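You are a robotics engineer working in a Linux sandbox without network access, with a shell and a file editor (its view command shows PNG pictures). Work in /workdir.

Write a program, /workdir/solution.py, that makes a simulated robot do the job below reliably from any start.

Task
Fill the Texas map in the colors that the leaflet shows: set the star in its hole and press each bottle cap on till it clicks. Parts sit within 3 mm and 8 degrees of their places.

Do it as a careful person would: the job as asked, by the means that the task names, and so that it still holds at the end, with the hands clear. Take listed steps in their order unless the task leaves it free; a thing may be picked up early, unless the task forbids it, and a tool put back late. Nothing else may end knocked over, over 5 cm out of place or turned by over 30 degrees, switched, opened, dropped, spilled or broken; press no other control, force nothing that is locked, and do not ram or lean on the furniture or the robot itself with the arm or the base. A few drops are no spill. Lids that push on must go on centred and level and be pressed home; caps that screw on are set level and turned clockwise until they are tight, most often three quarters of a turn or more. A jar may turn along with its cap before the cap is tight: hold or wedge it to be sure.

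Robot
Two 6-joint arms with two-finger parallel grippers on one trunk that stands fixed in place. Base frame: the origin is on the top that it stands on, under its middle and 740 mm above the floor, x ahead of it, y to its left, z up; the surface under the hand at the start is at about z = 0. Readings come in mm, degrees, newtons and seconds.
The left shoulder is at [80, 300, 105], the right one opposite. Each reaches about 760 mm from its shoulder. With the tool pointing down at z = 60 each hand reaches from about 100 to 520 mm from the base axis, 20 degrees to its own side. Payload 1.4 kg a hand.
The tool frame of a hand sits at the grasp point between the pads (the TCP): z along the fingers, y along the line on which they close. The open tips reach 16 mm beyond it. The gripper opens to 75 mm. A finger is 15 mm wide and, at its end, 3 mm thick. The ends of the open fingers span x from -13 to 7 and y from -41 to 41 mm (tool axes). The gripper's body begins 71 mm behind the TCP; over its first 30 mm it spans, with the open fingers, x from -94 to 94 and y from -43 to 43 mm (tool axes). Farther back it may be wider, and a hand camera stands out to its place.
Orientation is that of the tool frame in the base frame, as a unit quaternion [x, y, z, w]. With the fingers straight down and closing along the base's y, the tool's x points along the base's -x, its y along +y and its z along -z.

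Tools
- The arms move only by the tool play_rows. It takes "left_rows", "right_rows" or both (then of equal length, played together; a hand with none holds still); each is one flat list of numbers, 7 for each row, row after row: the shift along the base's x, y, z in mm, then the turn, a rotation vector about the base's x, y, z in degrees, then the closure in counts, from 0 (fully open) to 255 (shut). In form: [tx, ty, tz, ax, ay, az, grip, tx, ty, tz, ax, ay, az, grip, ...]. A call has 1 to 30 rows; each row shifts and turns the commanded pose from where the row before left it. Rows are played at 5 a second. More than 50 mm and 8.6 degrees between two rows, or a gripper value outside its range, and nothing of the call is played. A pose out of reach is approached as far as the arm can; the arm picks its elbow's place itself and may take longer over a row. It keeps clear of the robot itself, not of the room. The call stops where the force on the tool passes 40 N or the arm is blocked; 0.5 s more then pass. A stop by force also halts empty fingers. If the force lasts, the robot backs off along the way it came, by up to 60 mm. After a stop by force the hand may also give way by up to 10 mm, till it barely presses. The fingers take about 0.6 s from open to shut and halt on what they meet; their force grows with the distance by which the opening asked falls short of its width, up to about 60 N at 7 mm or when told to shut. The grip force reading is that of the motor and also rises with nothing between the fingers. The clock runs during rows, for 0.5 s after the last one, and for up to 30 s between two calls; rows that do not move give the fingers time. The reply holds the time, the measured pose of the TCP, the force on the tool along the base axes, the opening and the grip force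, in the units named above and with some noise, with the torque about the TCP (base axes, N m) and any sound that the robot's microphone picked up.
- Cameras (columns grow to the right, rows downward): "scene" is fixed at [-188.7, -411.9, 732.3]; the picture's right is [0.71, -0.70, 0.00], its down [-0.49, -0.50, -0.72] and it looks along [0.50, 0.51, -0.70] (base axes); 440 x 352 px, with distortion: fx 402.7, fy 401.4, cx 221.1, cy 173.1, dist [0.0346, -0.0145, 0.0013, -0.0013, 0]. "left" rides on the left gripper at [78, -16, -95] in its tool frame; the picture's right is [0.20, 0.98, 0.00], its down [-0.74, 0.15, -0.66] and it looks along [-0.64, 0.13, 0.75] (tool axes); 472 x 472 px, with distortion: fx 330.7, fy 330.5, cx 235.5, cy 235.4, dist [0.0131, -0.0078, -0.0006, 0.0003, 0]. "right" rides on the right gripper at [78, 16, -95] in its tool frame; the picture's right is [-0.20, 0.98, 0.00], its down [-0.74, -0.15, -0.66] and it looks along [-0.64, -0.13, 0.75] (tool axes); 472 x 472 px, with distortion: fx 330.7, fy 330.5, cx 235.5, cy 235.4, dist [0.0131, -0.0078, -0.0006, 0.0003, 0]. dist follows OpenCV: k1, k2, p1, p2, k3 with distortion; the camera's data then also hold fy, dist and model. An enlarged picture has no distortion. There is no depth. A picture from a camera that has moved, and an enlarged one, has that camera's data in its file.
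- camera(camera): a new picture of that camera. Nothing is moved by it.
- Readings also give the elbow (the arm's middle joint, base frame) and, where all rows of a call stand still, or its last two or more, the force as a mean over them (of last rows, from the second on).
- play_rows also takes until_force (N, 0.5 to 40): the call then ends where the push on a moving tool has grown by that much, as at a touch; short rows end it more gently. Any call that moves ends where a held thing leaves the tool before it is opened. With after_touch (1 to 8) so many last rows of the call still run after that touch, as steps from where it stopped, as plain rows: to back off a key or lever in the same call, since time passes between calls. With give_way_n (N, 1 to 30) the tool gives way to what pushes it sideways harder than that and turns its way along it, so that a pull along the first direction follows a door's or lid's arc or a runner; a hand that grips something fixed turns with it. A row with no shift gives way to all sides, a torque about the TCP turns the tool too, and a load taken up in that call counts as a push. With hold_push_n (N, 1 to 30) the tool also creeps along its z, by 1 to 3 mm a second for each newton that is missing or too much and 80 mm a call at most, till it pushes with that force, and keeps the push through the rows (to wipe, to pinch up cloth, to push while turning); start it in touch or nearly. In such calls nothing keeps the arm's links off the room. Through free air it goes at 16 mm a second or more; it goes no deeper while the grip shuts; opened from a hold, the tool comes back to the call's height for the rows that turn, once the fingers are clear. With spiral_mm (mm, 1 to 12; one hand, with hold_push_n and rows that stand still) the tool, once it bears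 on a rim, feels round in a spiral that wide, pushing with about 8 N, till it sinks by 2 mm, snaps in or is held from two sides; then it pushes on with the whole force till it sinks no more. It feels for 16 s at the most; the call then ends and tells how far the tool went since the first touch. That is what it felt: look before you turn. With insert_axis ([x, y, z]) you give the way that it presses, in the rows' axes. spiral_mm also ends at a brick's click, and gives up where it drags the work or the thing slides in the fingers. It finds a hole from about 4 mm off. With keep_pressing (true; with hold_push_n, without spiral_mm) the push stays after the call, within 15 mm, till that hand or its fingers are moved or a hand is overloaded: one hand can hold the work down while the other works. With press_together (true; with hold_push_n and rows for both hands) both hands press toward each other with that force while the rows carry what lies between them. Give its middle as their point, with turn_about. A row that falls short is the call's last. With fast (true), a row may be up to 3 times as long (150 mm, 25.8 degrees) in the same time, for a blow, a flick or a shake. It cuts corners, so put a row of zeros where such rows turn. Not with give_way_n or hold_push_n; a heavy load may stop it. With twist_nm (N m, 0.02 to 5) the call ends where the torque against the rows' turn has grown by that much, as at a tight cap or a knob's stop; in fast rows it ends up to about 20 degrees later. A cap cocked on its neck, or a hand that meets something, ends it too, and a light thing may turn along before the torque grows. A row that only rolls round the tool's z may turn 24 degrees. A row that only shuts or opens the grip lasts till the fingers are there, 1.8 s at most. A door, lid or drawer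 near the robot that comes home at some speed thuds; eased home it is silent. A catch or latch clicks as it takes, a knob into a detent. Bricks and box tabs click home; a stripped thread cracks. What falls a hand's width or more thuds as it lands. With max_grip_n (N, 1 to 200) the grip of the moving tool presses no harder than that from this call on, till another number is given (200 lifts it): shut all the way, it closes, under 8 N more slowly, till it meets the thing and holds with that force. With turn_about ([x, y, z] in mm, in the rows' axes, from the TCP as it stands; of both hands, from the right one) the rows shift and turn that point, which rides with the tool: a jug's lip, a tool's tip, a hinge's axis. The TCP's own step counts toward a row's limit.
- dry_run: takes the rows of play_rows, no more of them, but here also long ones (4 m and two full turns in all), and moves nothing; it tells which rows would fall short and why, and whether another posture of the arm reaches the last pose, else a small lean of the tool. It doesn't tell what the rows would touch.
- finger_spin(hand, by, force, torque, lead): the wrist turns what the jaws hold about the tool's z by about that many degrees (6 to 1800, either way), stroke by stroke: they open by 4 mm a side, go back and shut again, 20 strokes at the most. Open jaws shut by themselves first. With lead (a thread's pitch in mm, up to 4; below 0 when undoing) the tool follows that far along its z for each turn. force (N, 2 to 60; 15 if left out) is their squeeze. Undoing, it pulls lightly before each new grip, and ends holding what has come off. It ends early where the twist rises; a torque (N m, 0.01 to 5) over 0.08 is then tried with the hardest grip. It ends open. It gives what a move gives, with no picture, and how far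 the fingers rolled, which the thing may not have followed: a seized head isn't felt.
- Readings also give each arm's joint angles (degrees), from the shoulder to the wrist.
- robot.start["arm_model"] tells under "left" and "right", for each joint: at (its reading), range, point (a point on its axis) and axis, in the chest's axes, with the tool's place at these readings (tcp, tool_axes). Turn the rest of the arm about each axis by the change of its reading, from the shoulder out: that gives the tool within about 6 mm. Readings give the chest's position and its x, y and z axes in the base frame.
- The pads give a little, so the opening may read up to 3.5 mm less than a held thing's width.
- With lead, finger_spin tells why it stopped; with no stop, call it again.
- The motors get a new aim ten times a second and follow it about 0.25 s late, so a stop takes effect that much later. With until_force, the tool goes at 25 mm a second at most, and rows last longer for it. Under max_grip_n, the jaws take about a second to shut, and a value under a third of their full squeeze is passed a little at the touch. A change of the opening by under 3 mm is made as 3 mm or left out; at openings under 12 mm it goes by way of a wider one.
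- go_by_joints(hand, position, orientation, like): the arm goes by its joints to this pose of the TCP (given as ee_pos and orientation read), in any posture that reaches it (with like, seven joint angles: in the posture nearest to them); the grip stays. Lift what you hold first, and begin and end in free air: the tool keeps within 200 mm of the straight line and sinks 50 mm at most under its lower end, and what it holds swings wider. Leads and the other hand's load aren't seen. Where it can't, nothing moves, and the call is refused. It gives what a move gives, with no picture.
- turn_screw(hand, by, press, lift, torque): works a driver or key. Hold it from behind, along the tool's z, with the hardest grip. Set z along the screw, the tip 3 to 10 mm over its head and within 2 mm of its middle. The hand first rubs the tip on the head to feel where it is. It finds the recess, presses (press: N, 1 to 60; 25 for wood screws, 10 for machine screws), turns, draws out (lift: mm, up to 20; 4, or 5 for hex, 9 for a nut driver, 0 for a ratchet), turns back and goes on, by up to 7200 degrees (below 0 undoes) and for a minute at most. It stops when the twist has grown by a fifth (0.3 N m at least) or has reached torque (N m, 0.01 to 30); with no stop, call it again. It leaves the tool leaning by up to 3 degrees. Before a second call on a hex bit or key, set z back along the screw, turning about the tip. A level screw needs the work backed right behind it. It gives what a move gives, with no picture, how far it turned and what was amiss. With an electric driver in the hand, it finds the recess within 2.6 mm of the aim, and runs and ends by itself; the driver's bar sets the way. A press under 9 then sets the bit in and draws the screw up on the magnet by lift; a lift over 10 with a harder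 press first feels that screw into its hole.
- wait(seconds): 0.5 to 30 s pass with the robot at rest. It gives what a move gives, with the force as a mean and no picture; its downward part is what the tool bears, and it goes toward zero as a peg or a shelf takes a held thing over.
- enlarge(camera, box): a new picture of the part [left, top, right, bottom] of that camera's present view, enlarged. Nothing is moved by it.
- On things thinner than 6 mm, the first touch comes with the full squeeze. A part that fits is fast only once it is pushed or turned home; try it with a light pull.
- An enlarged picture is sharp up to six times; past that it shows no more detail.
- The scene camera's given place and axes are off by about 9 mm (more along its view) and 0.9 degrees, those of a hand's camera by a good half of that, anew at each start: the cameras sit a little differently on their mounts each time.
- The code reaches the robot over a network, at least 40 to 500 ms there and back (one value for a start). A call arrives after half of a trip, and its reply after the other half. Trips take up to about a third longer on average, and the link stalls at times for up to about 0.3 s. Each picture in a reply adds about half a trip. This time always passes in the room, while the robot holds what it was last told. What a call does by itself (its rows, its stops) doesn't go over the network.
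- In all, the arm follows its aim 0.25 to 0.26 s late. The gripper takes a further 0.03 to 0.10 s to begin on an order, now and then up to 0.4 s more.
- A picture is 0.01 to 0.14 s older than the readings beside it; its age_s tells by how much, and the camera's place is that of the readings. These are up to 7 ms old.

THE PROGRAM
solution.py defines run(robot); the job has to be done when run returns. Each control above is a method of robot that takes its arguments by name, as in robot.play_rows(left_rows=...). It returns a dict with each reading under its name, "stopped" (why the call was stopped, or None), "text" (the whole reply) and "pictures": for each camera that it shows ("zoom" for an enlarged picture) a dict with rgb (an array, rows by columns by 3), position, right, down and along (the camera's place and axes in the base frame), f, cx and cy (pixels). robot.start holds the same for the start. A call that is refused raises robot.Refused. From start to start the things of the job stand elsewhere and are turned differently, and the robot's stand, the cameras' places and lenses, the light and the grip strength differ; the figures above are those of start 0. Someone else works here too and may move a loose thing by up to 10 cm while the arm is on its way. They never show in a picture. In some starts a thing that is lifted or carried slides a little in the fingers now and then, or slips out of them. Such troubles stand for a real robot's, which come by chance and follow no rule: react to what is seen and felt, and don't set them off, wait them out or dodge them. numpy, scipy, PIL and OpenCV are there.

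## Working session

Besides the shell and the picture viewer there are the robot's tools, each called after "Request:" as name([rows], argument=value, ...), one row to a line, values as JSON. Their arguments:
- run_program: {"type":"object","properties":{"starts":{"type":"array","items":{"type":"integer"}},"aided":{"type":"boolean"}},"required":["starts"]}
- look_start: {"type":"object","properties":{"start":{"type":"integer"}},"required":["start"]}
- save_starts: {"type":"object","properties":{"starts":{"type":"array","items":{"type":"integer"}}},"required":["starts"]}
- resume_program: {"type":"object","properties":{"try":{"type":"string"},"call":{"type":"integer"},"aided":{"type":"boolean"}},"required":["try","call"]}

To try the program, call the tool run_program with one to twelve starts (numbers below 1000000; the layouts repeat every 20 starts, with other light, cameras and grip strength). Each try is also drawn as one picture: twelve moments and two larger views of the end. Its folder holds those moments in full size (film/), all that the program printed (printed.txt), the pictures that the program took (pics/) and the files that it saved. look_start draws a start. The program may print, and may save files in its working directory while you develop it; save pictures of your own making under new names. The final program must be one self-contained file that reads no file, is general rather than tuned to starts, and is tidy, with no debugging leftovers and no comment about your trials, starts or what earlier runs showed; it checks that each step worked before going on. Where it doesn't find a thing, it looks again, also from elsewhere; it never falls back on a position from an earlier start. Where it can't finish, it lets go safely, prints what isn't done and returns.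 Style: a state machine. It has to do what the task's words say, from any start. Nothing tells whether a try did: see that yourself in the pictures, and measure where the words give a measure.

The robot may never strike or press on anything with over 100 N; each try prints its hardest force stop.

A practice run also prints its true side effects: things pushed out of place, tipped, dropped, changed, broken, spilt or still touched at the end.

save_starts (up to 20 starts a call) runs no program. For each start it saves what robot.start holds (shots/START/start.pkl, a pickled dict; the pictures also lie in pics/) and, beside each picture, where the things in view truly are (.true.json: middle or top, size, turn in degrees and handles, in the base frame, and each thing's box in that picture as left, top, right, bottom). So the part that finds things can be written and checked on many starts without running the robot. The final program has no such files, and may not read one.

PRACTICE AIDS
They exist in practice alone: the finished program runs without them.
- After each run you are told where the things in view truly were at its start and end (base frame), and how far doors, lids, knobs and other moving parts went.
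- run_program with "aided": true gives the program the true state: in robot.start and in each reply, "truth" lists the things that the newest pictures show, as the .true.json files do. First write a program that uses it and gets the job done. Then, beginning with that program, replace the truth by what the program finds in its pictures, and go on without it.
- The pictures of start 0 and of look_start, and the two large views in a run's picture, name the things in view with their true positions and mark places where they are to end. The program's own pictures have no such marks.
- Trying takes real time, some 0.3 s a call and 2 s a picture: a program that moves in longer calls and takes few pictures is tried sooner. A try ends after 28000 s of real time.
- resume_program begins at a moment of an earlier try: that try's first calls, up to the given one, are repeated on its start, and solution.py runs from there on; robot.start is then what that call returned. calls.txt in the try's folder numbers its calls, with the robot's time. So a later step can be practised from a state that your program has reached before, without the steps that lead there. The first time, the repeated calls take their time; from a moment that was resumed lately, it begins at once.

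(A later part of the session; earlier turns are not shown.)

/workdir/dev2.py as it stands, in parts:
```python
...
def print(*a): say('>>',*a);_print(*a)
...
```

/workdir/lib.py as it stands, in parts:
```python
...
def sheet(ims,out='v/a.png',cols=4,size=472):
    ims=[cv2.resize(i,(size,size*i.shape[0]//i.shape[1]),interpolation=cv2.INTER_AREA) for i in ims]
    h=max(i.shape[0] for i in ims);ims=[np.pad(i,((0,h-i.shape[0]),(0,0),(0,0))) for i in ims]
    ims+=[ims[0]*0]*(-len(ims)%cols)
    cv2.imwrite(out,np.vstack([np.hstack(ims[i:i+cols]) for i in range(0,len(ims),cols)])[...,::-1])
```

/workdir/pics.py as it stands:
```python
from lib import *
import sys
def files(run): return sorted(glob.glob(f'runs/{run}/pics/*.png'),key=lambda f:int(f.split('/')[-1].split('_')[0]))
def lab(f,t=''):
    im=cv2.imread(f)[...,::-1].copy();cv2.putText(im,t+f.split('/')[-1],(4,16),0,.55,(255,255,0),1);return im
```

View /workdir/v/a.png

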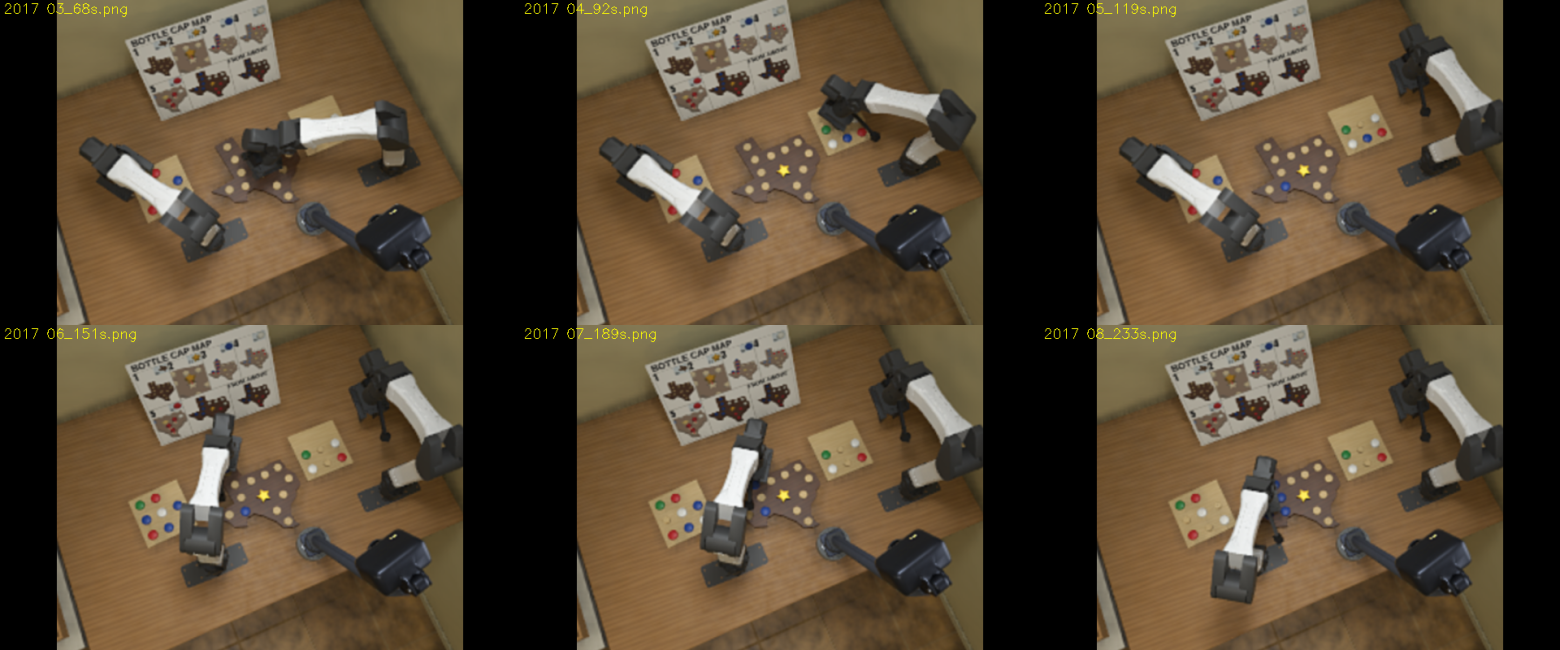

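View /workdir/v/b.png

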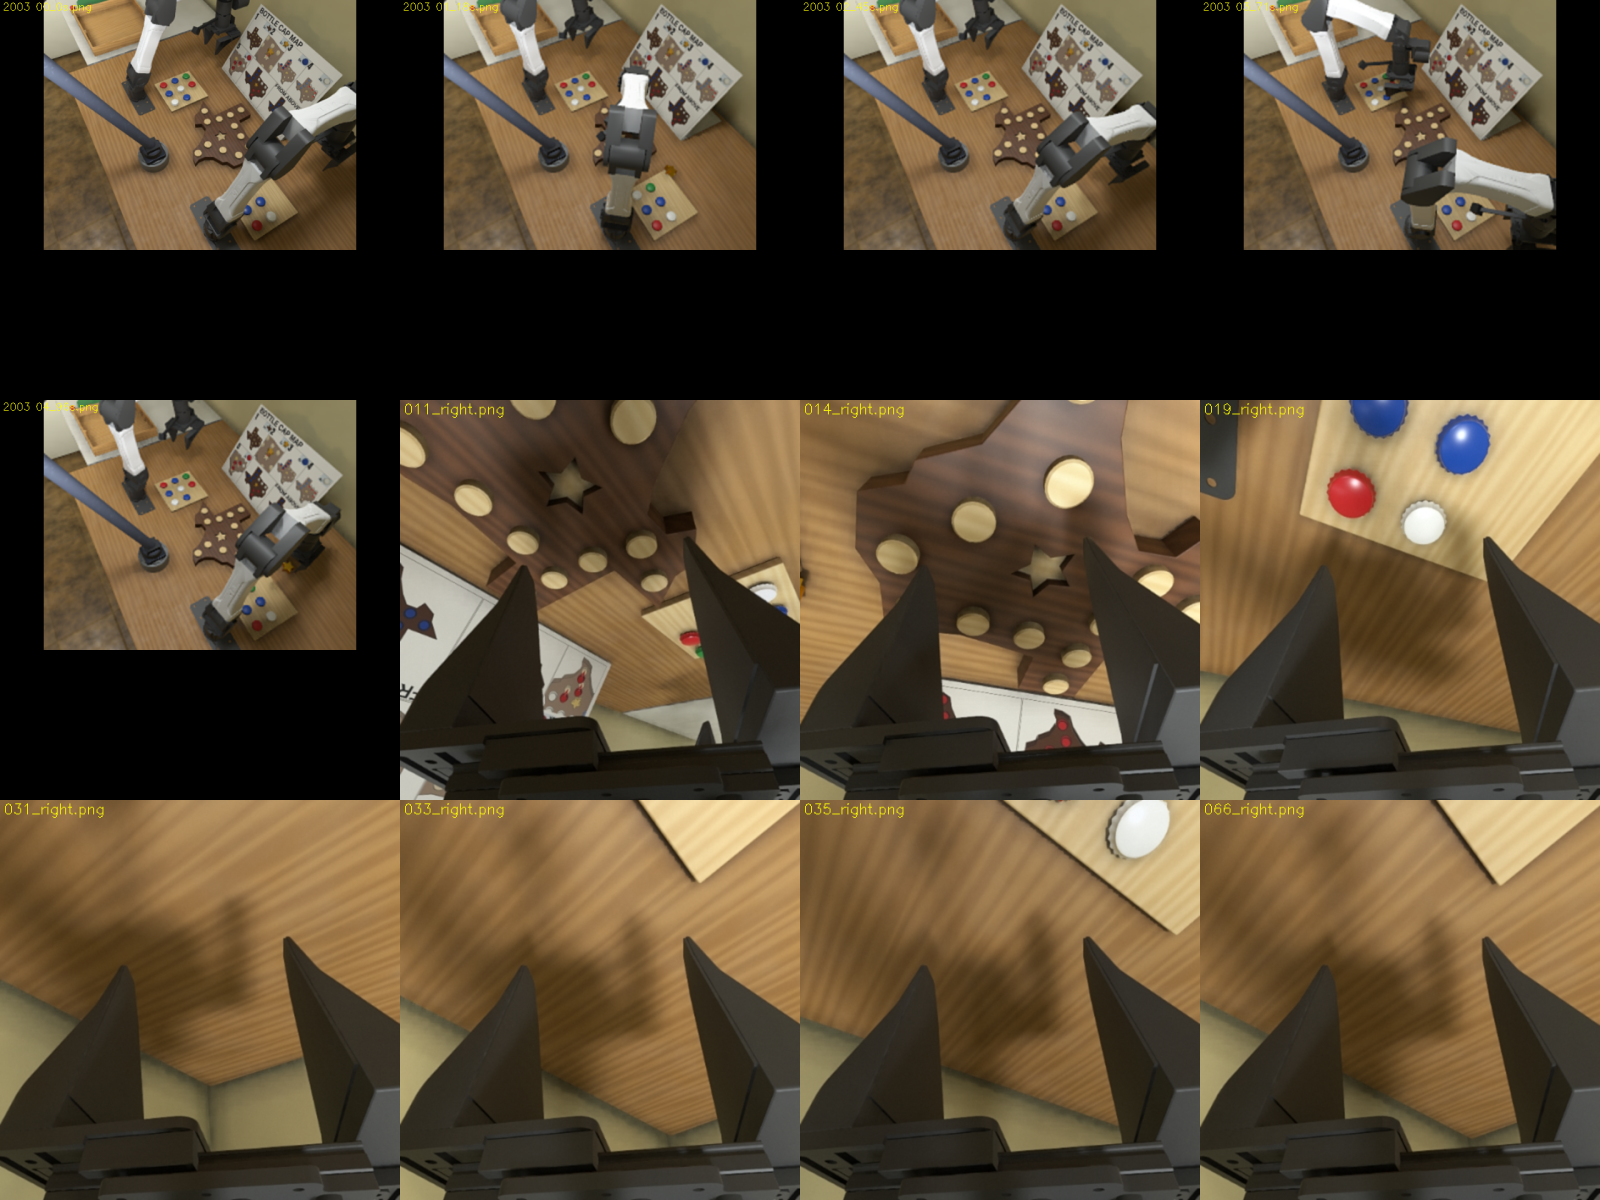

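```bash
cd /workdir && python - <<'E'
from pics import *
fs=sorted(glob.glob('runs/031_start2017/film/*.png'))
ims=[lab(f,'2017 ')[:, 70:570] for f in fs[0:3]]
ims+=[lab(f'runs/031_start2017/pics/{n}.png','2017 ') for n in ['001_scene','016_scene']]
fs=sorted(glob.glob('runs/031_start2003/film/*.png'))
ims+=[lab(f,'2003 ')[:, 70:570] for f in (fs[1],fs[4])]
ims+=[lab(f'runs/031_start2003/pics/{n}.png','2003 ') for n in ['001_scene','016_scene','052_scene']]
sheet(ims,'v/a.png',5,380)
ims=[]
for d in sorted(glob.glob('runs/031_start*')):
    f=sorted(glob.glob(d+'/film/*.png'))[-1]
    im=cv2.imread(f)[...,::-1][:,70:570].copy();cv2.putText(im,d[-4:]+' '+f.split('_')[-1],(4,18),0,.6,(255,255,0),2);ims.append(im)
sheet(ims,'v/b.png',4,450)
E
```

```text
(no output)
```

View /workdir/v/a.png

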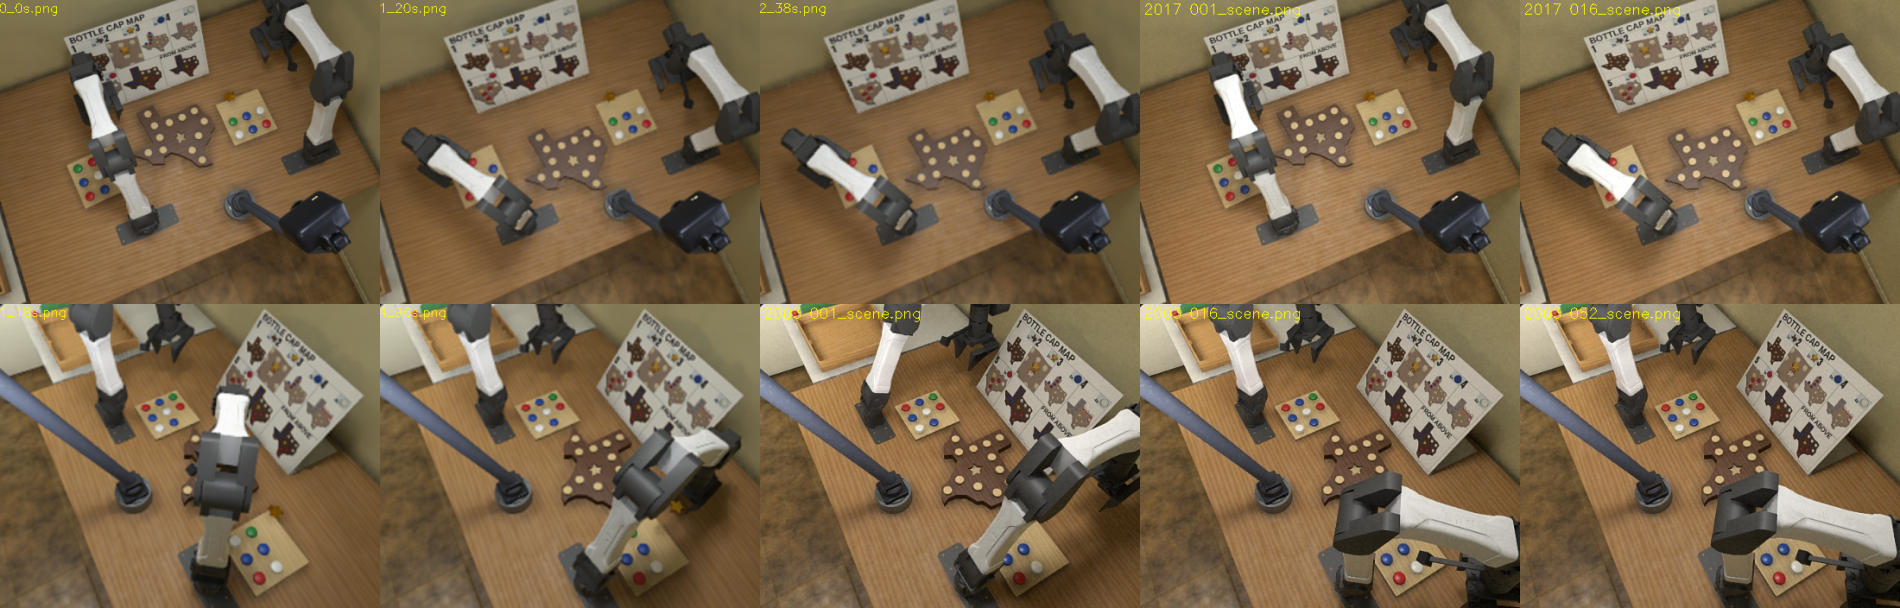

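View /workdir/v/b.png

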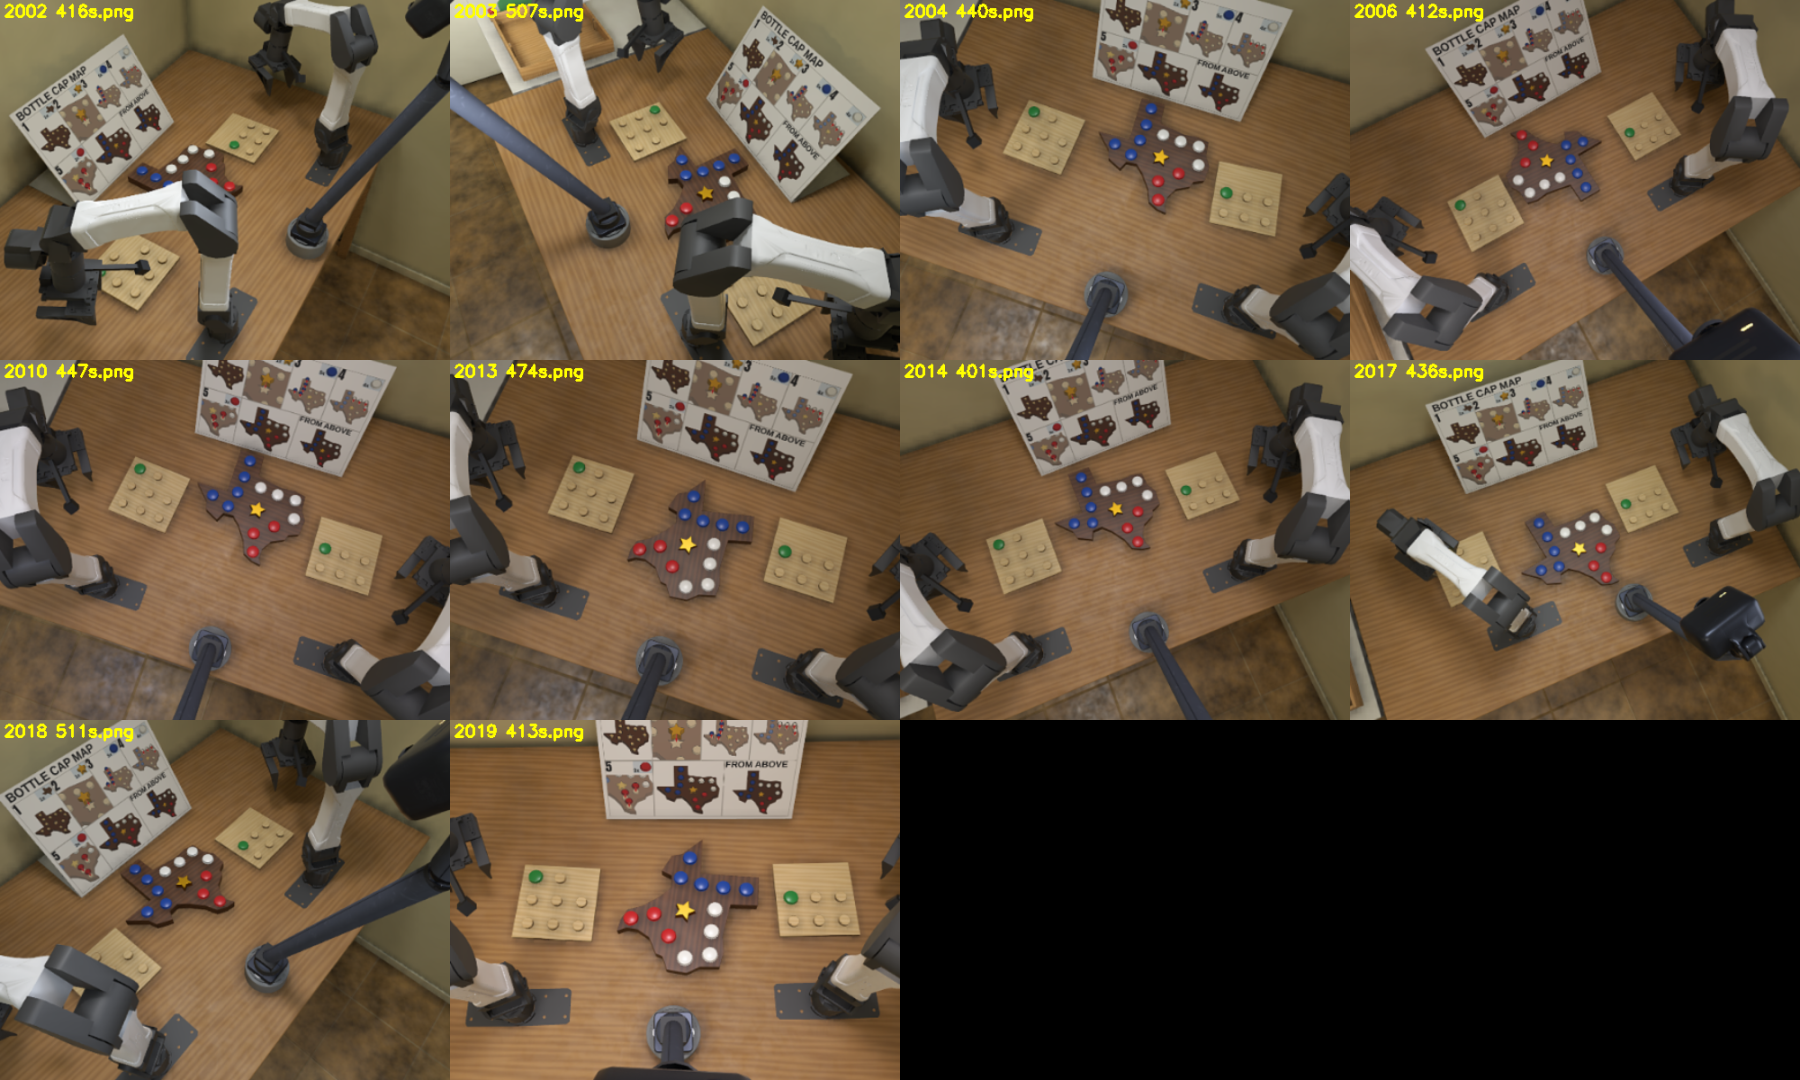

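Request:
run_program(starts=[2000,2001,2005,2007,2008,2009,2011,2012,2015,2016])

```text
start 2000: the program ran to its end; ended at 582 s after 507 calls; force stops 0; side effects: none; picture: runs/032_start2000/film.png
truly, at the start (base frame, mm): texas map board middle [359.0, 4.0, 17.0], turned -87.0 degrees; lone star middle [419.0, -307.0, 16.0], turned -42.0 degrees; red crown cap middle [270.0, 335.0, 20.0], turned -90.0 degrees; blue crown cap middle [270.0, 283.0, 20.0], turned -90.0 degrees; white crown cap middle [270.0, 231.0, 20.0], turned -90.0 degrees; blue crown cap middle [322.0, 335.0, 20.0], turned -90.0 degrees; white crown cap middle [322.0, 283.0, 20.0], turned -90.0 degrees; blue crown cap middle [322.0, 231.0, 20.0], turned -90.0 degrees; red crown cap middle [374.0, 283.0, 20.0], turned -90.0 degrees; white crown cap middle [270.0, -201.0, 20.0], turned -90.0 degrees; blue crown cap middle [270.0, -253.0, 20.0], turned -90.0 degrees; red crown cap middle [270.0, -305.0, 20.0], turned -90.0 degrees; blue crown cap middle [322.0, -253.0, 20.0], turned -90.0 degrees; white crown cap middle [322.0, -305.0, 20.0], turned -90.0 degrees; green crown cap middle [374.0, 335.0, 20.0], turned -90.0 degrees; left peg board middle [322.0, 283.0, 10.0], turned -90.0 degrees
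truly, at the end (base frame, mm): texas map board middle [359.0, 4.0, 17.0], turned -87.0 degrees; lone star middle [352.0, -18.0, 29.0], turned -15.0 degrees; red crown cap middle [291.0, -34.0, 34.0], turned -154.0 degrees; blue crown cap middle [473.0, 45.0, 34.0], turned -117.0 degrees; white crown cap middle [413.0, -8.0, 34.0], turned -105.0 degrees; blue crown cap middle [347.0, 101.0, 34.0], turned -142.0 degrees; white crown cap middle [410.0, -56.0, 34.0], turned -130.0 degrees; blue crown cap middle [425.0, 42.0, 34.0], turned -118.0 degrees; red crown cap middle [245.0, -50.0, 34.0], turned -153.0 degrees; white crown cap middle [413.0, -104.0, 34.0], turned -84.0 degrees; blue crown cap middle [379.0, 44.0, 34.0], turned -78.0 degrees; red crown cap middle [327.0, -77.0, 34.0], turned -34.0 degrees; white crown cap middle [365.0, -117.0, 34.0], turned -58.0 degrees; left peg board middle [322.0, 283.0, 10.0], turned -90.0 degrees; right peg board middle [322.0, -253.0, 10.0], turned -90.0 degrees; green crown cap middle [322.0, -201.0, 20.0], turned -90.0 degrees
set: star 1 of 13
set: blue 2 of 13
set: blue 3 of 13
set: blue 4 of 13
set: blue 5 of 13
set: blue 6 of 13
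set: white 7 of 13
set: white 8 of 13
set: white 9 of 13
set: white 10 of 13
set: red 11 of 13
set: red 12 of 13
set: red 13 of 13
done: the star and all caps are set

start 2001: the program ran to its end; ended at 518 s after 523 calls; force stops 0; side effects: none; picture: runs/032_start2001/film.png
truly, at the start (base frame, mm): texas map board middle [345.0, -42.0, 17.0], turned -90.0 degrees; lone star middle [412.0, -251.0, 19.0], turned 138.0 degrees; red crown cap middle [277.0, 293.0, 20.0], turned -91.0 degrees; blue crown cap middle [276.0, 241.0, 20.0], turned -91.0 degrees; white crown cap middle [275.0, 189.0, 20.0], turned -91.0 degrees; blue crown cap middle [329.0, 292.0, 20.0], turned -91.0 degrees; white crown cap middle [328.0, 240.0, 20.0], turned -91.0 degrees; blue crown cap middle [327.0, 188.0, 20.0], turned -91.0 degrees; red crown cap middle [380.0, 239.0, 20.0], turned -91.0 degrees; white crown cap middle [270.0, -251.0, 20.0], turned -90.0 degrees; blue crown cap middle [270.0, -303.0, 20.0], turned -90.0 degrees; red crown cap middle [270.0, -355.0, 20.0], turned -90.0 degrees; blue crown cap middle [322.0, -303.0, 20.0], turned -90.0 degrees; white crown cap middle [322.0, -355.0, 20.0], turned -90.0 degrees; green crown cap middle [381.0, 291.0, 20.0], turned -91.0 degrees; green crown cap middle [322.0, -251.0, 20.0], turned -90.0 degrees
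truly, at the end (base frame, mm): texas map board middle [345.0, -42.0, 17.0], turned -90.0 degrees; lone star middle [337.0, -68.0, 29.0], turned -161.0 degrees; red crown cap middle [229.0, -90.0, 34.0], turned -157.0 degrees; blue crown cap middle [338.0, 56.0, 34.0], turned -123.0 degrees; white crown cap middle [394.0, -104.0, 34.0], turned -121.0 degrees; blue crown cap middle [322.0, 8.0, 34.0], turned -132.0 degrees; white crown cap middle [398.0, -56.0, 34.0], turned -122.0 degrees; blue crown cap middle [367.0, -3.0, 34.0], turned -110.0 degrees; red crown cap middle [275.0, -77.0, 34.0], turned -147.0 degrees; white crown cap middle [394.0, -152.0, 34.0], turned -73.0 degrees; blue crown cap middle [413.0, -6.0, 34.0], turned -48.0 degrees; red crown cap middle [309.0, -121.0, 34.0], turned -37.0 degrees; blue crown cap middle [461.0, -6.0, 34.0], turned -48.0 degrees; white crown cap middle [345.0, -163.0, 34.0], turned -49.0 degrees; left peg board middle [328.0, 240.0, 10.0], turned -91.0 degrees; right peg board middle [322.0, -303.0, 10.0], turned -90.0 degrees
set: star 1 of 13
set: blue 2 of 13
set: blue 3 of 13
set: blue 4 of 13
set: blue 5 of 13
set: blue 6 of 13
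set: white 7 of 13
set: white 8 of 13
set: white 9 of 13
set: white 10 of 13
set: red 11 of 13
set: red 12 of 13
set: red 13 of 13
done: the star and all caps are set

start 2005: the program ran to its end; ended at 541 s after 536 calls; force stops 0; side effects: none; picture: runs/032_start2005/film.png
truly, at the start (base frame, mm): texas map board middle [352.0, 1.0, 17.0], turned -89.0 degrees; lone star middle [399.0, -327.0, 22.0], turned -172.0 degrees; red crown cap middle [259.0, 331.0, 20.0], turned -85.0 degrees; blue crown cap middle [264.0, 279.0, 20.0], turned -85.0 degrees; blue crown cap middle [311.0, 336.0, 20.0], turned -85.0 degrees; white crown cap middle [316.0, 284.0, 20.0], turned -85.0 degrees; red crown cap middle [368.0, 289.0, 20.0], turned -85.0 degrees; white crown cap middle [270.0, -201.0, 20.0], turned -90.0 degrees; blue crown cap middle [270.0, -253.0, 20.0], turned -90.0 degrees; red crown cap middle [270.0, -305.0, 20.0], turned -90.0 degrees; blue crown cap middle [322.0, -253.0, 20.0], turned -90.0 degrees; white crown cap middle [322.0, -305.0, 20.0], turned -90.0 degrees; green crown cap middle [363.0, 341.0, 20.0], turned -85.0 degrees; left peg board middle [316.0, 284.0, 10.0], turned -85.0 degrees; right peg board middle [322.0, -253.0, 10.0], turned -90.0 degrees; green crown cap middle [322.0, -201.0, 20.0], turned -90.0 degrees
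truly, at the end (base frame, mm): texas map board middle [352.0, 1.0, 17.0], turned -89.0 degrees; lone star middle [347.0, -22.0, 29.0], turned -89.0 degrees; red crown cap middle [237.0, -49.0, 34.0], turned -159.0 degrees; blue crown cap middle [343.0, 99.0, 34.0], turned -126.0 degrees; white crown cap middle [402.0, -60.0, 34.0], turned -100.0 degrees; blue crown cap middle [467.0, 39.0, 34.0], turned -124.0 degrees; white crown cap middle [405.0, -12.0, 34.0], turned -128.0 degrees; blue crown cap middle [419.0, 38.0, 34.0], turned -113.0 degrees; red crown cap middle [283.0, -35.0, 34.0], turned -138.0 degrees; white crown cap middle [403.0, -108.0, 34.0], turned -83.0 degrees; blue crown cap middle [373.0, 41.0, 34.0], turned -58.0 degrees; red crown cap middle [318.0, -78.0, 34.0], turned -46.0 degrees; blue crown cap middle [328.0, 51.0, 34.0], turned -46.0 degrees; white crown cap middle [354.0, -120.0, 34.0], turned -59.0 degrees; left peg board middle [316.0, 284.0, 10.0], turned -85.0 degrees; right peg board middle [322.0, -253.0, 10.0], turned -90.0 degrees
set: star 1 of 13
set: blue 2 of 13
set: blue 3 of 13
set: blue 4 of 13
set: blue 5 of 13
set: blue 6 of 13
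set: white 7 of 13
set: white 8 of 13
set: white 9 of 13
set: white 10 of 13
set: red 11 of 13
set: red 12 of 13
set: red 13 of 13
done: the star and all caps are set

start 2007: the program ran to its end; ended at 453 s after 456 calls; force stops 0; side effects: none; picture: runs/032_start2007/film.png
truly, at the start (base frame, mm): texas map board middle [344.0, 7.0, 17.0], turned -93.0 degrees; lone star middle [382.0, -219.0, 22.0], turned 158.0 degrees; red crown cap middle [270.0, 335.0, 20.0], turned -90.0 degrees; blue crown cap middle [270.0, 283.0, 20.0], turned -90.0 degrees; white crown cap middle [270.0, 231.0, 20.0], turned -90.0 degrees; blue crown cap middle [322.0, 335.0, 20.0], turned -90.0 degrees; white crown cap middle [322.0, 283.0, 20.0], turned -90.0 degrees; blue crown cap middle [322.0, 231.0, 20.0], turned -90.0 degrees; red crown cap middle [374.0, 283.0, 20.0], turned -90.0 degrees; white crown cap middle [274.0, -202.0, 20.0], turned -92.0 degrees; blue crown cap middle [272.0, -254.0, 20.0], turned -92.0 degrees; red crown cap middle [271.0, -306.0, 20.0], turned -92.0 degrees; blue crown cap middle [324.0, -256.0, 20.0], turned -92.0 degrees; white crown cap middle [323.0, -308.0, 20.0], turned -92.0 degrees; green crown cap middle [374.0, 335.0, 20.0], turned -90.0 degrees; left peg board middle [322.0, 283.0, 10.0], turned -90.0 degrees
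truly, at the end (base frame, mm): texas map board middle [344.0, 7.0, 17.0], turned -93.0 degrees; lone star middle [335.0, -18.0, 29.0], turned -164.0 degrees; red crown cap middle [226.0, -35.0, 34.0], turned -170.0 degrees; blue crown cap middle [413.0, 40.0, 34.0], turned -123.0 degrees; white crown cap middle [390.0, -57.0, 34.0], turned -109.0 degrees; blue crown cap middle [461.0, 38.0, 34.0], turned -134.0 degrees; white crown cap middle [396.0, -9.0, 34.0], turned -135.0 degrees; red crown cap middle [272.0, -24.0, 34.0], turned -146.0 degrees; white crown cap middle [388.0, -105.0, 34.0], turned -90.0 degrees; blue crown cap middle [368.0, 45.0, 34.0], turned -52.0 degrees; red crown cap middle [304.0, -70.0, 34.0], turned -49.0 degrees; white crown cap middle [338.0, -114.0, 34.0], turned -63.0 degrees; left peg board middle [322.0, 283.0, 10.0], turned -90.0 degrees; right peg board middle [324.0, -256.0, 10.0], turned -92.0 degrees; green crown cap middle [326.0, -204.0, 20.0], turned -92.0 degrees
set: star 1 of 13
set: blue 2 of 13
set: blue 3 of 13
set: blue 4 of 13
set: blue 5 of 13
set: blue 6 of 13
set: white 7 of 13
set: white 8 of 13
set: white 9 of 13
set: white 10 of 13
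set: red 11 of 13
set: red 12 of 13
set: red 13 of 13
done: the star and all caps are set

start 2008: the program ran to its end; ended at 458 s after 461 calls; force stops 0; side effects: none; picture: runs/032_start2008/film.png
truly, at the start (base frame, mm): texas map board middle [305.0, -23.0, 17.0], turned -94.0 degrees; lone star middle [338.0, -379.0, 22.0], turned -160.0 degrees; red crown cap middle [220.0, 285.0, 20.0], turned -90.0 degrees; blue crown cap middle [220.0, 233.0, 20.0], turned -90.0 degrees; white crown cap middle [220.0, 181.0, 20.0], turned -90.0 degrees; blue crown cap middle [272.0, 285.0, 20.0], turned -90.0 degrees; white crown cap middle [272.0, 233.0, 20.0], turned -90.0 degrees; blue crown cap middle [272.0, 181.0, 20.0], turned -90.0 degrees; red crown cap middle [324.0, 233.0, 20.0], turned -90.0 degrees; blue crown cap middle [220.0, -303.0, 20.0], turned -90.0 degrees; red crown cap middle [220.0, -355.0, 20.0], turned -90.0 degrees; blue crown cap middle [272.0, -303.0, 20.0], turned -90.0 degrees; white crown cap middle [272.0, -355.0, 20.0], turned -90.0 degrees; green crown cap middle [324.0, 285.0, 20.0], turned -90.0 degrees; right peg board middle [272.0, -303.0, 10.0], turned -90.0 degrees; left peg board middle [272.0, 233.0, 10.0], turned -90.0 degrees
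truly, at the end (base frame, mm): texas map board middle [306.0, -23.0, 17.0], turned -94.0 degrees; lone star middle [298.0, -46.0, 29.0], turned -94.0 degrees; red crown cap middle [233.0, -53.0, 34.0], turned 173.0 degrees; blue crown cap middle [424.0, 4.0, 34.0], turned -124.0 degrees; white crown cap middle [358.0, -41.0, 34.0], turned -101.0 degrees; blue crown cap middle [306.0, 75.0, 34.0], turned -134.0 degrees; white crown cap middle [350.0, -88.0, 34.0], turned -136.0 degrees; blue crown cap middle [287.0, 28.0, 34.0], turned -111.0 degrees; red crown cap middle [187.0, -63.0, 34.0], turned -147.0 degrees; white crown cap middle [347.0, -136.0, 34.0], turned -63.0 degrees; blue crown cap middle [376.0, 8.0, 34.0], turned -26.0 degrees; red crown cap middle [264.0, -99.0, 34.0], turned -25.0 degrees; blue crown cap middle [330.0, 14.0, 34.0], turned -40.0 degrees; green crown cap middle [324.0, 285.0, 20.0], turned -90.0 degrees; right peg board middle [272.0, -303.0, 10.0], turned -90.0 degrees; left peg board middle [272.0, 233.0, 10.0], turned -90.0 degrees
set: star 1 of 13
set: blue 2 of 13
set: blue 3 of 13
set: blue 4 of 13
set: blue 5 of 13
set: blue 6 of 13
set: white 7 of 13
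set: white 8 of 13
set: white 9 of 13
set: white 10 of 13
set: red 11 of 13
set: red 12 of 13
set: red 13 of 13
done: the star and all caps are set

start 2009: the program ran to its end; ended at 464 s after 444 calls; force stops 0; side effects: none; picture: runs/032_start2009/film.png
truly, at the start (base frame, mm): texas map board middle [345.0, 13.0, 17.0], turned -90.0 degrees; lone star middle [383.0, -196.0, 22.0], turned 12.0 degrees; red crown cap middle [279.0, 337.0, 20.0], turned -99.0 degrees; blue crown cap middle [271.0, 286.0, 20.0], turned -99.0 degrees; white crown cap middle [263.0, 234.0, 20.0], turned -99.0 degrees; blue crown cap middle [330.0, 329.0, 20.0], turned -99.0 degrees; white crown cap middle [323.0, 278.0, 20.0], turned -99.0 degrees; blue crown cap middle [315.0, 226.0, 20.0], turned -99.0 degrees; red crown cap middle [374.0, 270.0, 20.0], turned -99.0 degrees; white crown cap middle [270.0, -201.0, 20.0], turned -90.0 degrees; blue crown cap middle [270.0, -253.0, 20.0], turned -90.0 degrees; red crown cap middle [270.0, -305.0, 20.0], turned -90.0 degrees; blue crown cap middle [322.0, -253.0, 20.0], turned -90.0 degrees; white crown cap middle [322.0, -305.0, 20.0], turned -90.0 degrees; green crown cap middle [382.0, 321.0, 20.0], turned -99.0 degrees; left peg board middle [323.0, 278.0, 10.0], turned -99.0 degrees
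truly, at the end (base frame, mm): texas map board middle [345.0, 13.0, 17.0], turned -90.0 degrees; lone star middle [335.0, -9.0, 29.0], turned 54.0 degrees; red crown cap middle [275.0, -22.0, 34.0], turned -167.0 degrees; blue crown cap middle [461.0, 49.0, 34.0], turned -129.0 degrees; white crown cap middle [398.0, -1.0, 34.0], turned -119.0 degrees; blue crown cap middle [338.0, 111.0, 34.0], turned -130.0 degrees; white crown cap middle [394.0, -49.0, 34.0], turned -142.0 degrees; blue crown cap middle [413.0, 49.0, 34.0], turned -119.0 degrees; red crown cap middle [229.0, -35.0, 34.0], turned -155.0 degrees; white crown cap middle [394.0, -96.0, 34.0], turned -86.0 degrees; blue crown cap middle [367.0, 52.0, 34.0], turned -49.0 degrees; red crown cap middle [310.0, -66.0, 34.0], turned -49.0 degrees; blue crown cap middle [322.0, 63.0, 34.0], turned -49.0 degrees; white crown cap middle [346.0, -108.0, 34.0], turned -61.0 degrees; right peg board middle [322.0, -253.0, 10.0], turned -90.0 degrees; green crown cap middle [382.0, 321.0, 20.0], turned -99.0 degrees
set: star 1 of 13
set: blue 2 of 13
set: blue 3 of 13
set: blue 4 of 13
set: blue 5 of 13
set: blue 6 of 13
set: white 7 of 13
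set: white 8 of 13
set: white 9 of 13
set: white 10 of 13
set: red 11 of 13
set: red 12 of 13
set: red 13 of 13
done: the star and all caps are set

start 2011: the program ran to its end; ended at 519 s after 444 calls; force stops 0; side effects: none; picture: runs/032_start2011/film.png
truly, at the start (base frame, mm): texas map board middle [300.0, -19.0, 17.0], turned -92.0 degrees; lone star middle [343.0, -320.0, 22.0], turned 78.0 degrees; red crown cap middle [220.0, 285.0, 20.0], turned -90.0 degrees; blue crown cap middle [220.0, 233.0, 20.0], turned -90.0 degrees; white crown cap middle [220.0, 181.0, 20.0], turned -90.0 degrees; blue crown cap middle [272.0, 285.0, 20.0], turned -90.0 degrees; white crown cap middle [272.0, 233.0, 20.0], turned -90.0 degrees; blue crown cap middle [272.0, 181.0, 20.0], turned -90.0 degrees; red crown cap middle [324.0, 233.0, 20.0], turned -90.0 degrees; blue crown cap middle [220.0, -303.0, 20.0], turned -90.0 degrees; red crown cap middle [220.0, -355.0, 20.0], turned -90.0 degrees; blue crown cap middle [272.0, -303.0, 20.0], turned -90.0 degrees; white crown cap middle [272.0, -355.0, 20.0], turned -90.0 degrees; green crown cap middle [324.0, 285.0, 20.0], turned -90.0 degrees; right peg board middle [272.0, -303.0, 10.0], turned -90.0 degrees; left peg board middle [272.0, 233.0, 10.0], turned -90.0 degrees
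truly, at the end (base frame, mm): texas map board middle [300.0, -19.0, 17.0], turned -92.0 degrees; lone star middle [289.0, -43.0, 29.0], turned 124.0 degrees; red crown cap middle [229.0, -51.0, 34.0], turned -172.0 degrees; blue crown cap middle [417.0, 12.0, 34.0], turned -122.0 degrees; white crown cap middle [353.0, -35.0, 34.0], turned -101.0 degrees; blue crown cap middle [297.0, 79.0, 34.0], turned -134.0 degrees; white crown cap middle [347.0, -83.0, 34.0], turned -137.0 degrees; blue crown cap middle [280.0, 32.0, 34.0], turned -111.0 degrees; red crown cap middle [183.0, -62.0, 34.0], turned -148.0 degrees; white crown cap middle [345.0, -130.0, 34.0], turned -63.0 degrees; blue crown cap middle [369.0, 14.0, 34.0], turned -25.0 degrees; red crown cap middle [261.0, -96.0, 34.0], turned -5.0 degrees; blue crown cap middle [323.0, 19.0, 34.0], turned -38.0 degrees; green crown cap middle [324.0, 285.0, 20.0], turned -90.0 degrees; right peg board middle [272.0, -303.0, 10.0], turned -90.0 degrees; left peg board middle [272.0, 233.0, 10.0], turned -90.0 degrees
set: star 1 of 13
set: blue 2 of 13
set: blue 3 of 13
set: blue 4 of 13
set: blue 5 of 13
set: blue 6 of 13
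set: white 7 of 13
set: white 8 of 13
set: white 9 of 13
set: white 10 of 13
set: red 11 of 13
set: red 12 of 13
set: red 13 of 13
done: the star and all caps are set

start 2012: the program ran to its end; ended at 433 s after 459 calls; force stops 0; side effects: none; picture: runs/032_start2012/film.png
truly, at the start (base frame, mm): texas map board middle [362.0, 23.0, 17.0], turned -92.0 degrees; lone star middle [388.0, -288.0, 22.0], turned 123.0 degrees; red crown cap middle [270.0, 335.0, 20.0], turned -90.0 degrees; blue crown cap middle [270.0, 283.0, 20.0], turned -90.0 degrees; white crown cap middle [270.0, 231.0, 20.0], turned -90.0 degrees; blue crown cap middle [322.0, 335.0, 20.0], turned -90.0 degrees; white crown cap middle [322.0, 283.0, 20.0], turned -90.0 degrees; blue crown cap middle [322.0, 231.0, 20.0], turned -90.0 degrees; red crown cap middle [374.0, 283.0, 20.0], turned -90.0 degrees; white crown cap middle [270.0, -201.0, 20.0], turned -90.0 degrees; blue crown cap middle [270.0, -253.0, 20.0], turned -90.0 degrees; red crown cap middle [270.0, -305.0, 20.0], turned -90.0 degrees; blue crown cap middle [322.0, -253.0, 20.0], turned -90.0 degrees; white crown cap middle [322.0, -305.0, 20.0], turned -90.0 degrees; green crown cap middle [374.0, 335.0, 20.0], turned -90.0 degrees; left peg board middle [322.0, 283.0, 10.0], turned -90.0 degrees
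truly, at the end (base frame, mm): texas map board middle [362.0, 24.0, 17.0], turned -92.0 degrees; lone star middle [353.0, -2.0, 29.0], turned -164.0 degrees; red crown cap middle [290.0, -8.0, 34.0], turned -158.0 degrees; blue crown cap middle [431.0, 56.0, 34.0], turned -27.0 degrees; white crown cap middle [414.0, 7.0, 34.0], turned -110.0 degrees; blue crown cap middle [479.0, 54.0, 34.0], turned -133.0 degrees; white crown cap middle [408.0, -40.0, 34.0], turned -134.0 degrees; blue crown cap middle [359.0, 122.0, 34.0], turned -111.0 degrees; red crown cap middle [244.0, -19.0, 34.0], turned -147.0 degrees; white crown cap middle [406.0, -88.0, 34.0], turned -87.0 degrees; blue crown cap middle [341.0, 74.0, 34.0], turned -49.0 degrees; red crown cap middle [323.0, -54.0, 34.0], turned -50.0 degrees; blue crown cap middle [385.0, 62.0, 34.0], turned -50.0 degrees; white crown cap middle [357.0, -97.0, 34.0], turned -51.0 degrees; right peg board middle [322.0, -253.0, 10.0], turned -90.0 degrees; green crown cap middle [374.0, 335.0, 20.0], turned -90.0 degrees
set: star 1 of 13
set: blue 2 of 13
set: blue 3 of 13
set: blue 4 of 13
set: blue 5 of 13
set: blue 6 of 13
set: white 7 of 13
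set: white 8 of 13
set: white 9 of 13
set: white 10 of 13
set: red 11 of 13
set: red 12 of 13
set: red 13 of 13
done: the star and all caps are set

start 2015: the program ran to its end; ended at 619 s after 453 calls; force stops 0; side effects: none; picture: runs/032_start2015/film.png
truly, at the start (base frame, mm): texas map board middle [359.0, 22.0, 17.0], turned -95.0 degrees; lone star middle [387.0, -303.0, 22.0], turned -177.0 degrees; red crown cap middle [266.0, 341.0, 20.0], turned -89.0 degrees; blue crown cap middle [267.0, 289.0, 20.0], turned -89.0 degrees; white crown cap middle [269.0, 237.0, 20.0], turned -89.0 degrees; blue crown cap middle [318.0, 342.0, 20.0], turned -89.0 degrees; white crown cap middle [319.0, 290.0, 20.0], turned -89.0 degrees; blue crown cap middle [321.0, 238.0, 20.0], turned -89.0 degrees; red crown cap middle [371.0, 292.0, 20.0], turned -89.0 degrees; white crown cap middle [270.0, -201.0, 20.0], turned -90.0 degrees; blue crown cap middle [270.0, -253.0, 20.0], turned -90.0 degrees; red crown cap middle [270.0, -305.0, 20.0], turned -90.0 degrees; blue crown cap middle [322.0, -253.0, 20.0], turned -90.0 degrees; white crown cap middle [322.0, -305.0, 20.0], turned -90.0 degrees; green crown cap middle [370.0, 344.0, 20.0], turned -89.0 degrees; left peg board middle [319.0, 290.0, 10.0], turned -89.0 degrees
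truly, at the end (base frame, mm): texas map board middle [359.0, 22.0, 17.0], turned -95.0 degrees; lone star middle [350.0, -1.0, 29.0], turned -95.0 degrees; red crown cap middle [239.0, -15.0, 34.0], turned -158.0 degrees; blue crown cap middle [361.0, 120.0, 34.0], turned -124.0 degrees; white crown cap middle [402.0, -44.0, 34.0], turned -123.0 degrees; blue crown cap middle [430.0, 51.0, 34.0], turned -134.0 degrees; white crown cap middle [411.0, 3.0, 34.0], turned -124.0 degrees; blue crown cap middle [478.0, 47.0, 34.0], turned -111.0 degrees; red crown cap middle [286.0, -6.0, 34.0], turned -171.0 degrees; white crown cap middle [398.0, -92.0, 34.0], turned -77.0 degrees; blue crown cap middle [384.0, 59.0, 34.0], turned -51.0 degrees; red crown cap middle [316.0, -53.0, 34.0], turned -52.0 degrees; blue crown cap middle [341.0, 74.0, 34.0], turned -51.0 degrees; white crown cap middle [348.0, -98.0, 34.0], turned -52.0 degrees; green crown cap middle [370.0, 344.0, 20.0], turned -89.0 degrees; right peg board middle [322.0, -253.0, 10.0], turned -90.0 degrees
set: star 1 of 13
set: blue 2 of 13
set: blue 3 of 13
set: blue 4 of 13
set: blue 5 of 13
set: blue 6 of 13
set: white 7 of 13
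set: white 8 of 13
set: white 9 of 13
set: white 10 of 13
set: red 11 of 13
set: red 12 of 13
set: red 13 of 13
done: the star and all caps are set

start 2016: the program ran to its end; ended at 619 s after 472 calls; force stops 0; side effects: none; picture: runs/032_start2016/film.png
truly, at the start (base frame, mm): texas map board middle [372.0, -5.0, 17.0], turned -91.0 degrees; lone star middle [401.0, -259.0, 22.0], turned -29.0 degrees; red crown cap middle [264.0, 338.0, 20.0], turned -91.0 degrees; blue crown cap middle [263.0, 286.0, 20.0], turned -91.0 degrees; white crown cap middle [261.0, 234.0, 20.0], turned -91.0 degrees; blue crown cap middle [316.0, 337.0, 20.0], turned -91.0 degrees; white crown cap middle [315.0, 285.0, 20.0], turned -91.0 degrees; blue crown cap middle [313.0, 233.0, 20.0], turned -91.0 degrees; red crown cap middle [367.0, 283.0, 20.0], turned -91.0 degrees; white crown cap middle [270.0, -201.0, 20.0], turned -90.0 degrees; blue crown cap middle [270.0, -253.0, 20.0], turned -90.0 degrees; red crown cap middle [270.0, -305.0, 20.0], turned -90.0 degrees; blue crown cap middle [322.0, -253.0, 20.0], turned -90.0 degrees; white crown cap middle [322.0, -305.0, 20.0], turned -90.0 degrees; green crown cap middle [368.0, 335.0, 20.0], turned -91.0 degrees; left peg board middle [315.0, 285.0, 10.0], turned -91.0 degrees
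truly, at the end (base frame, mm): texas map board middle [372.0, -6.0, 17.0], turned -91.0 degrees; lone star middle [365.0, -28.0, 29.0], turned -19.0 degrees; red crown cap middle [302.0, -40.0, 34.0], turned -158.0 degrees; blue crown cap middle [488.0, 28.0, 34.0], turned -121.0 degrees; white crown cap middle [425.0, -21.0, 34.0], turned -123.0 degrees; blue crown cap middle [366.0, 92.0, 34.0], turned -134.0 degrees; white crown cap middle [420.0, -69.0, 34.0], turned -134.0 degrees; blue crown cap middle [440.0, 29.0, 34.0], turned -112.0 degrees; red crown cap middle [256.0, -52.0, 34.0], turned -157.0 degrees; white crown cap middle [420.0, -116.0, 34.0], turned -87.0 degrees; blue crown cap middle [394.0, 33.0, 34.0], turned -60.0 degrees; red crown cap middle [335.0, -84.0, 34.0], turned -49.0 degrees; blue crown cap middle [350.0, 44.0, 34.0], turned 48.0 degrees; white crown cap middle [371.0, -127.0, 34.0], turned -60.0 degrees; green crown cap middle [368.0, 335.0, 20.0], turned -91.0 degrees; left peg board middle [315.0, 285.0, 10.0], turned -91.0 degrees
set: star 1 of 13
set: blue 2 of 13
set: blue 3 of 13
set: blue 4 of 13
set: blue 5 of 13
set: blue 6 of 13
set: white 7 of 13
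set: white 8 of 13
set: white 9 of 13
set: white 10 of 13
set: red 11 of 13
set: red 12 of 13
set: red 13 of 13
done: the star and all caps are set
```

```bash
cd /workdir && python - <<'E'
from pics import *
ims=[]
for d in sorted(glob.glob('runs/032_start*')):
    f=sorted(glob.glob(d+'/film/*.png'))[-1]
    im=cv2.imread(f)[...,::-1][:,70:570].copy();cv2.putText(im,d[-4:]+' '+f.split('_')[-1],(4,18),0,.6,(255,255,0),2);ims.append(im)
sheet(ims,'v/b.png',4,450)
ims=[]
for s in (2000,2007,2008,2011):
    fs=files(f'032_start{s}')
    print(s,[f.split('/')[-1] for f in fs[-8:]])
    ims+=[lab(f,f'{s} ') for f in fs[-4:]]
sheet(ims,'v/a.png',4,400)
E
```

```text
2000 ['543_right.png', '544_zoom.png', '546_right.png', '547_zoom.png', '549_right.png', '550_zoom.png', '552_right.png', '553_zoom.png']
2007 ['484_left.png', '485_zoom.png', '487_left.png', '488_zoom.png', '490_left.png', '491_zoom.png', '496_right.png', '497_zoom.png']
2008 ['484_zoom.png', '490_left.png', '491_zoom.png', '493_scene.png', '496_right.png', '497_zoom.png', '499_right.png', '500_zoom.png']
2011 ['475_right.png', '476_zoom.png', '478_right.png', '479_zoom.png', '481_right.png', '482_zoom.png', '484_right.png', '485_zoom.png']
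```

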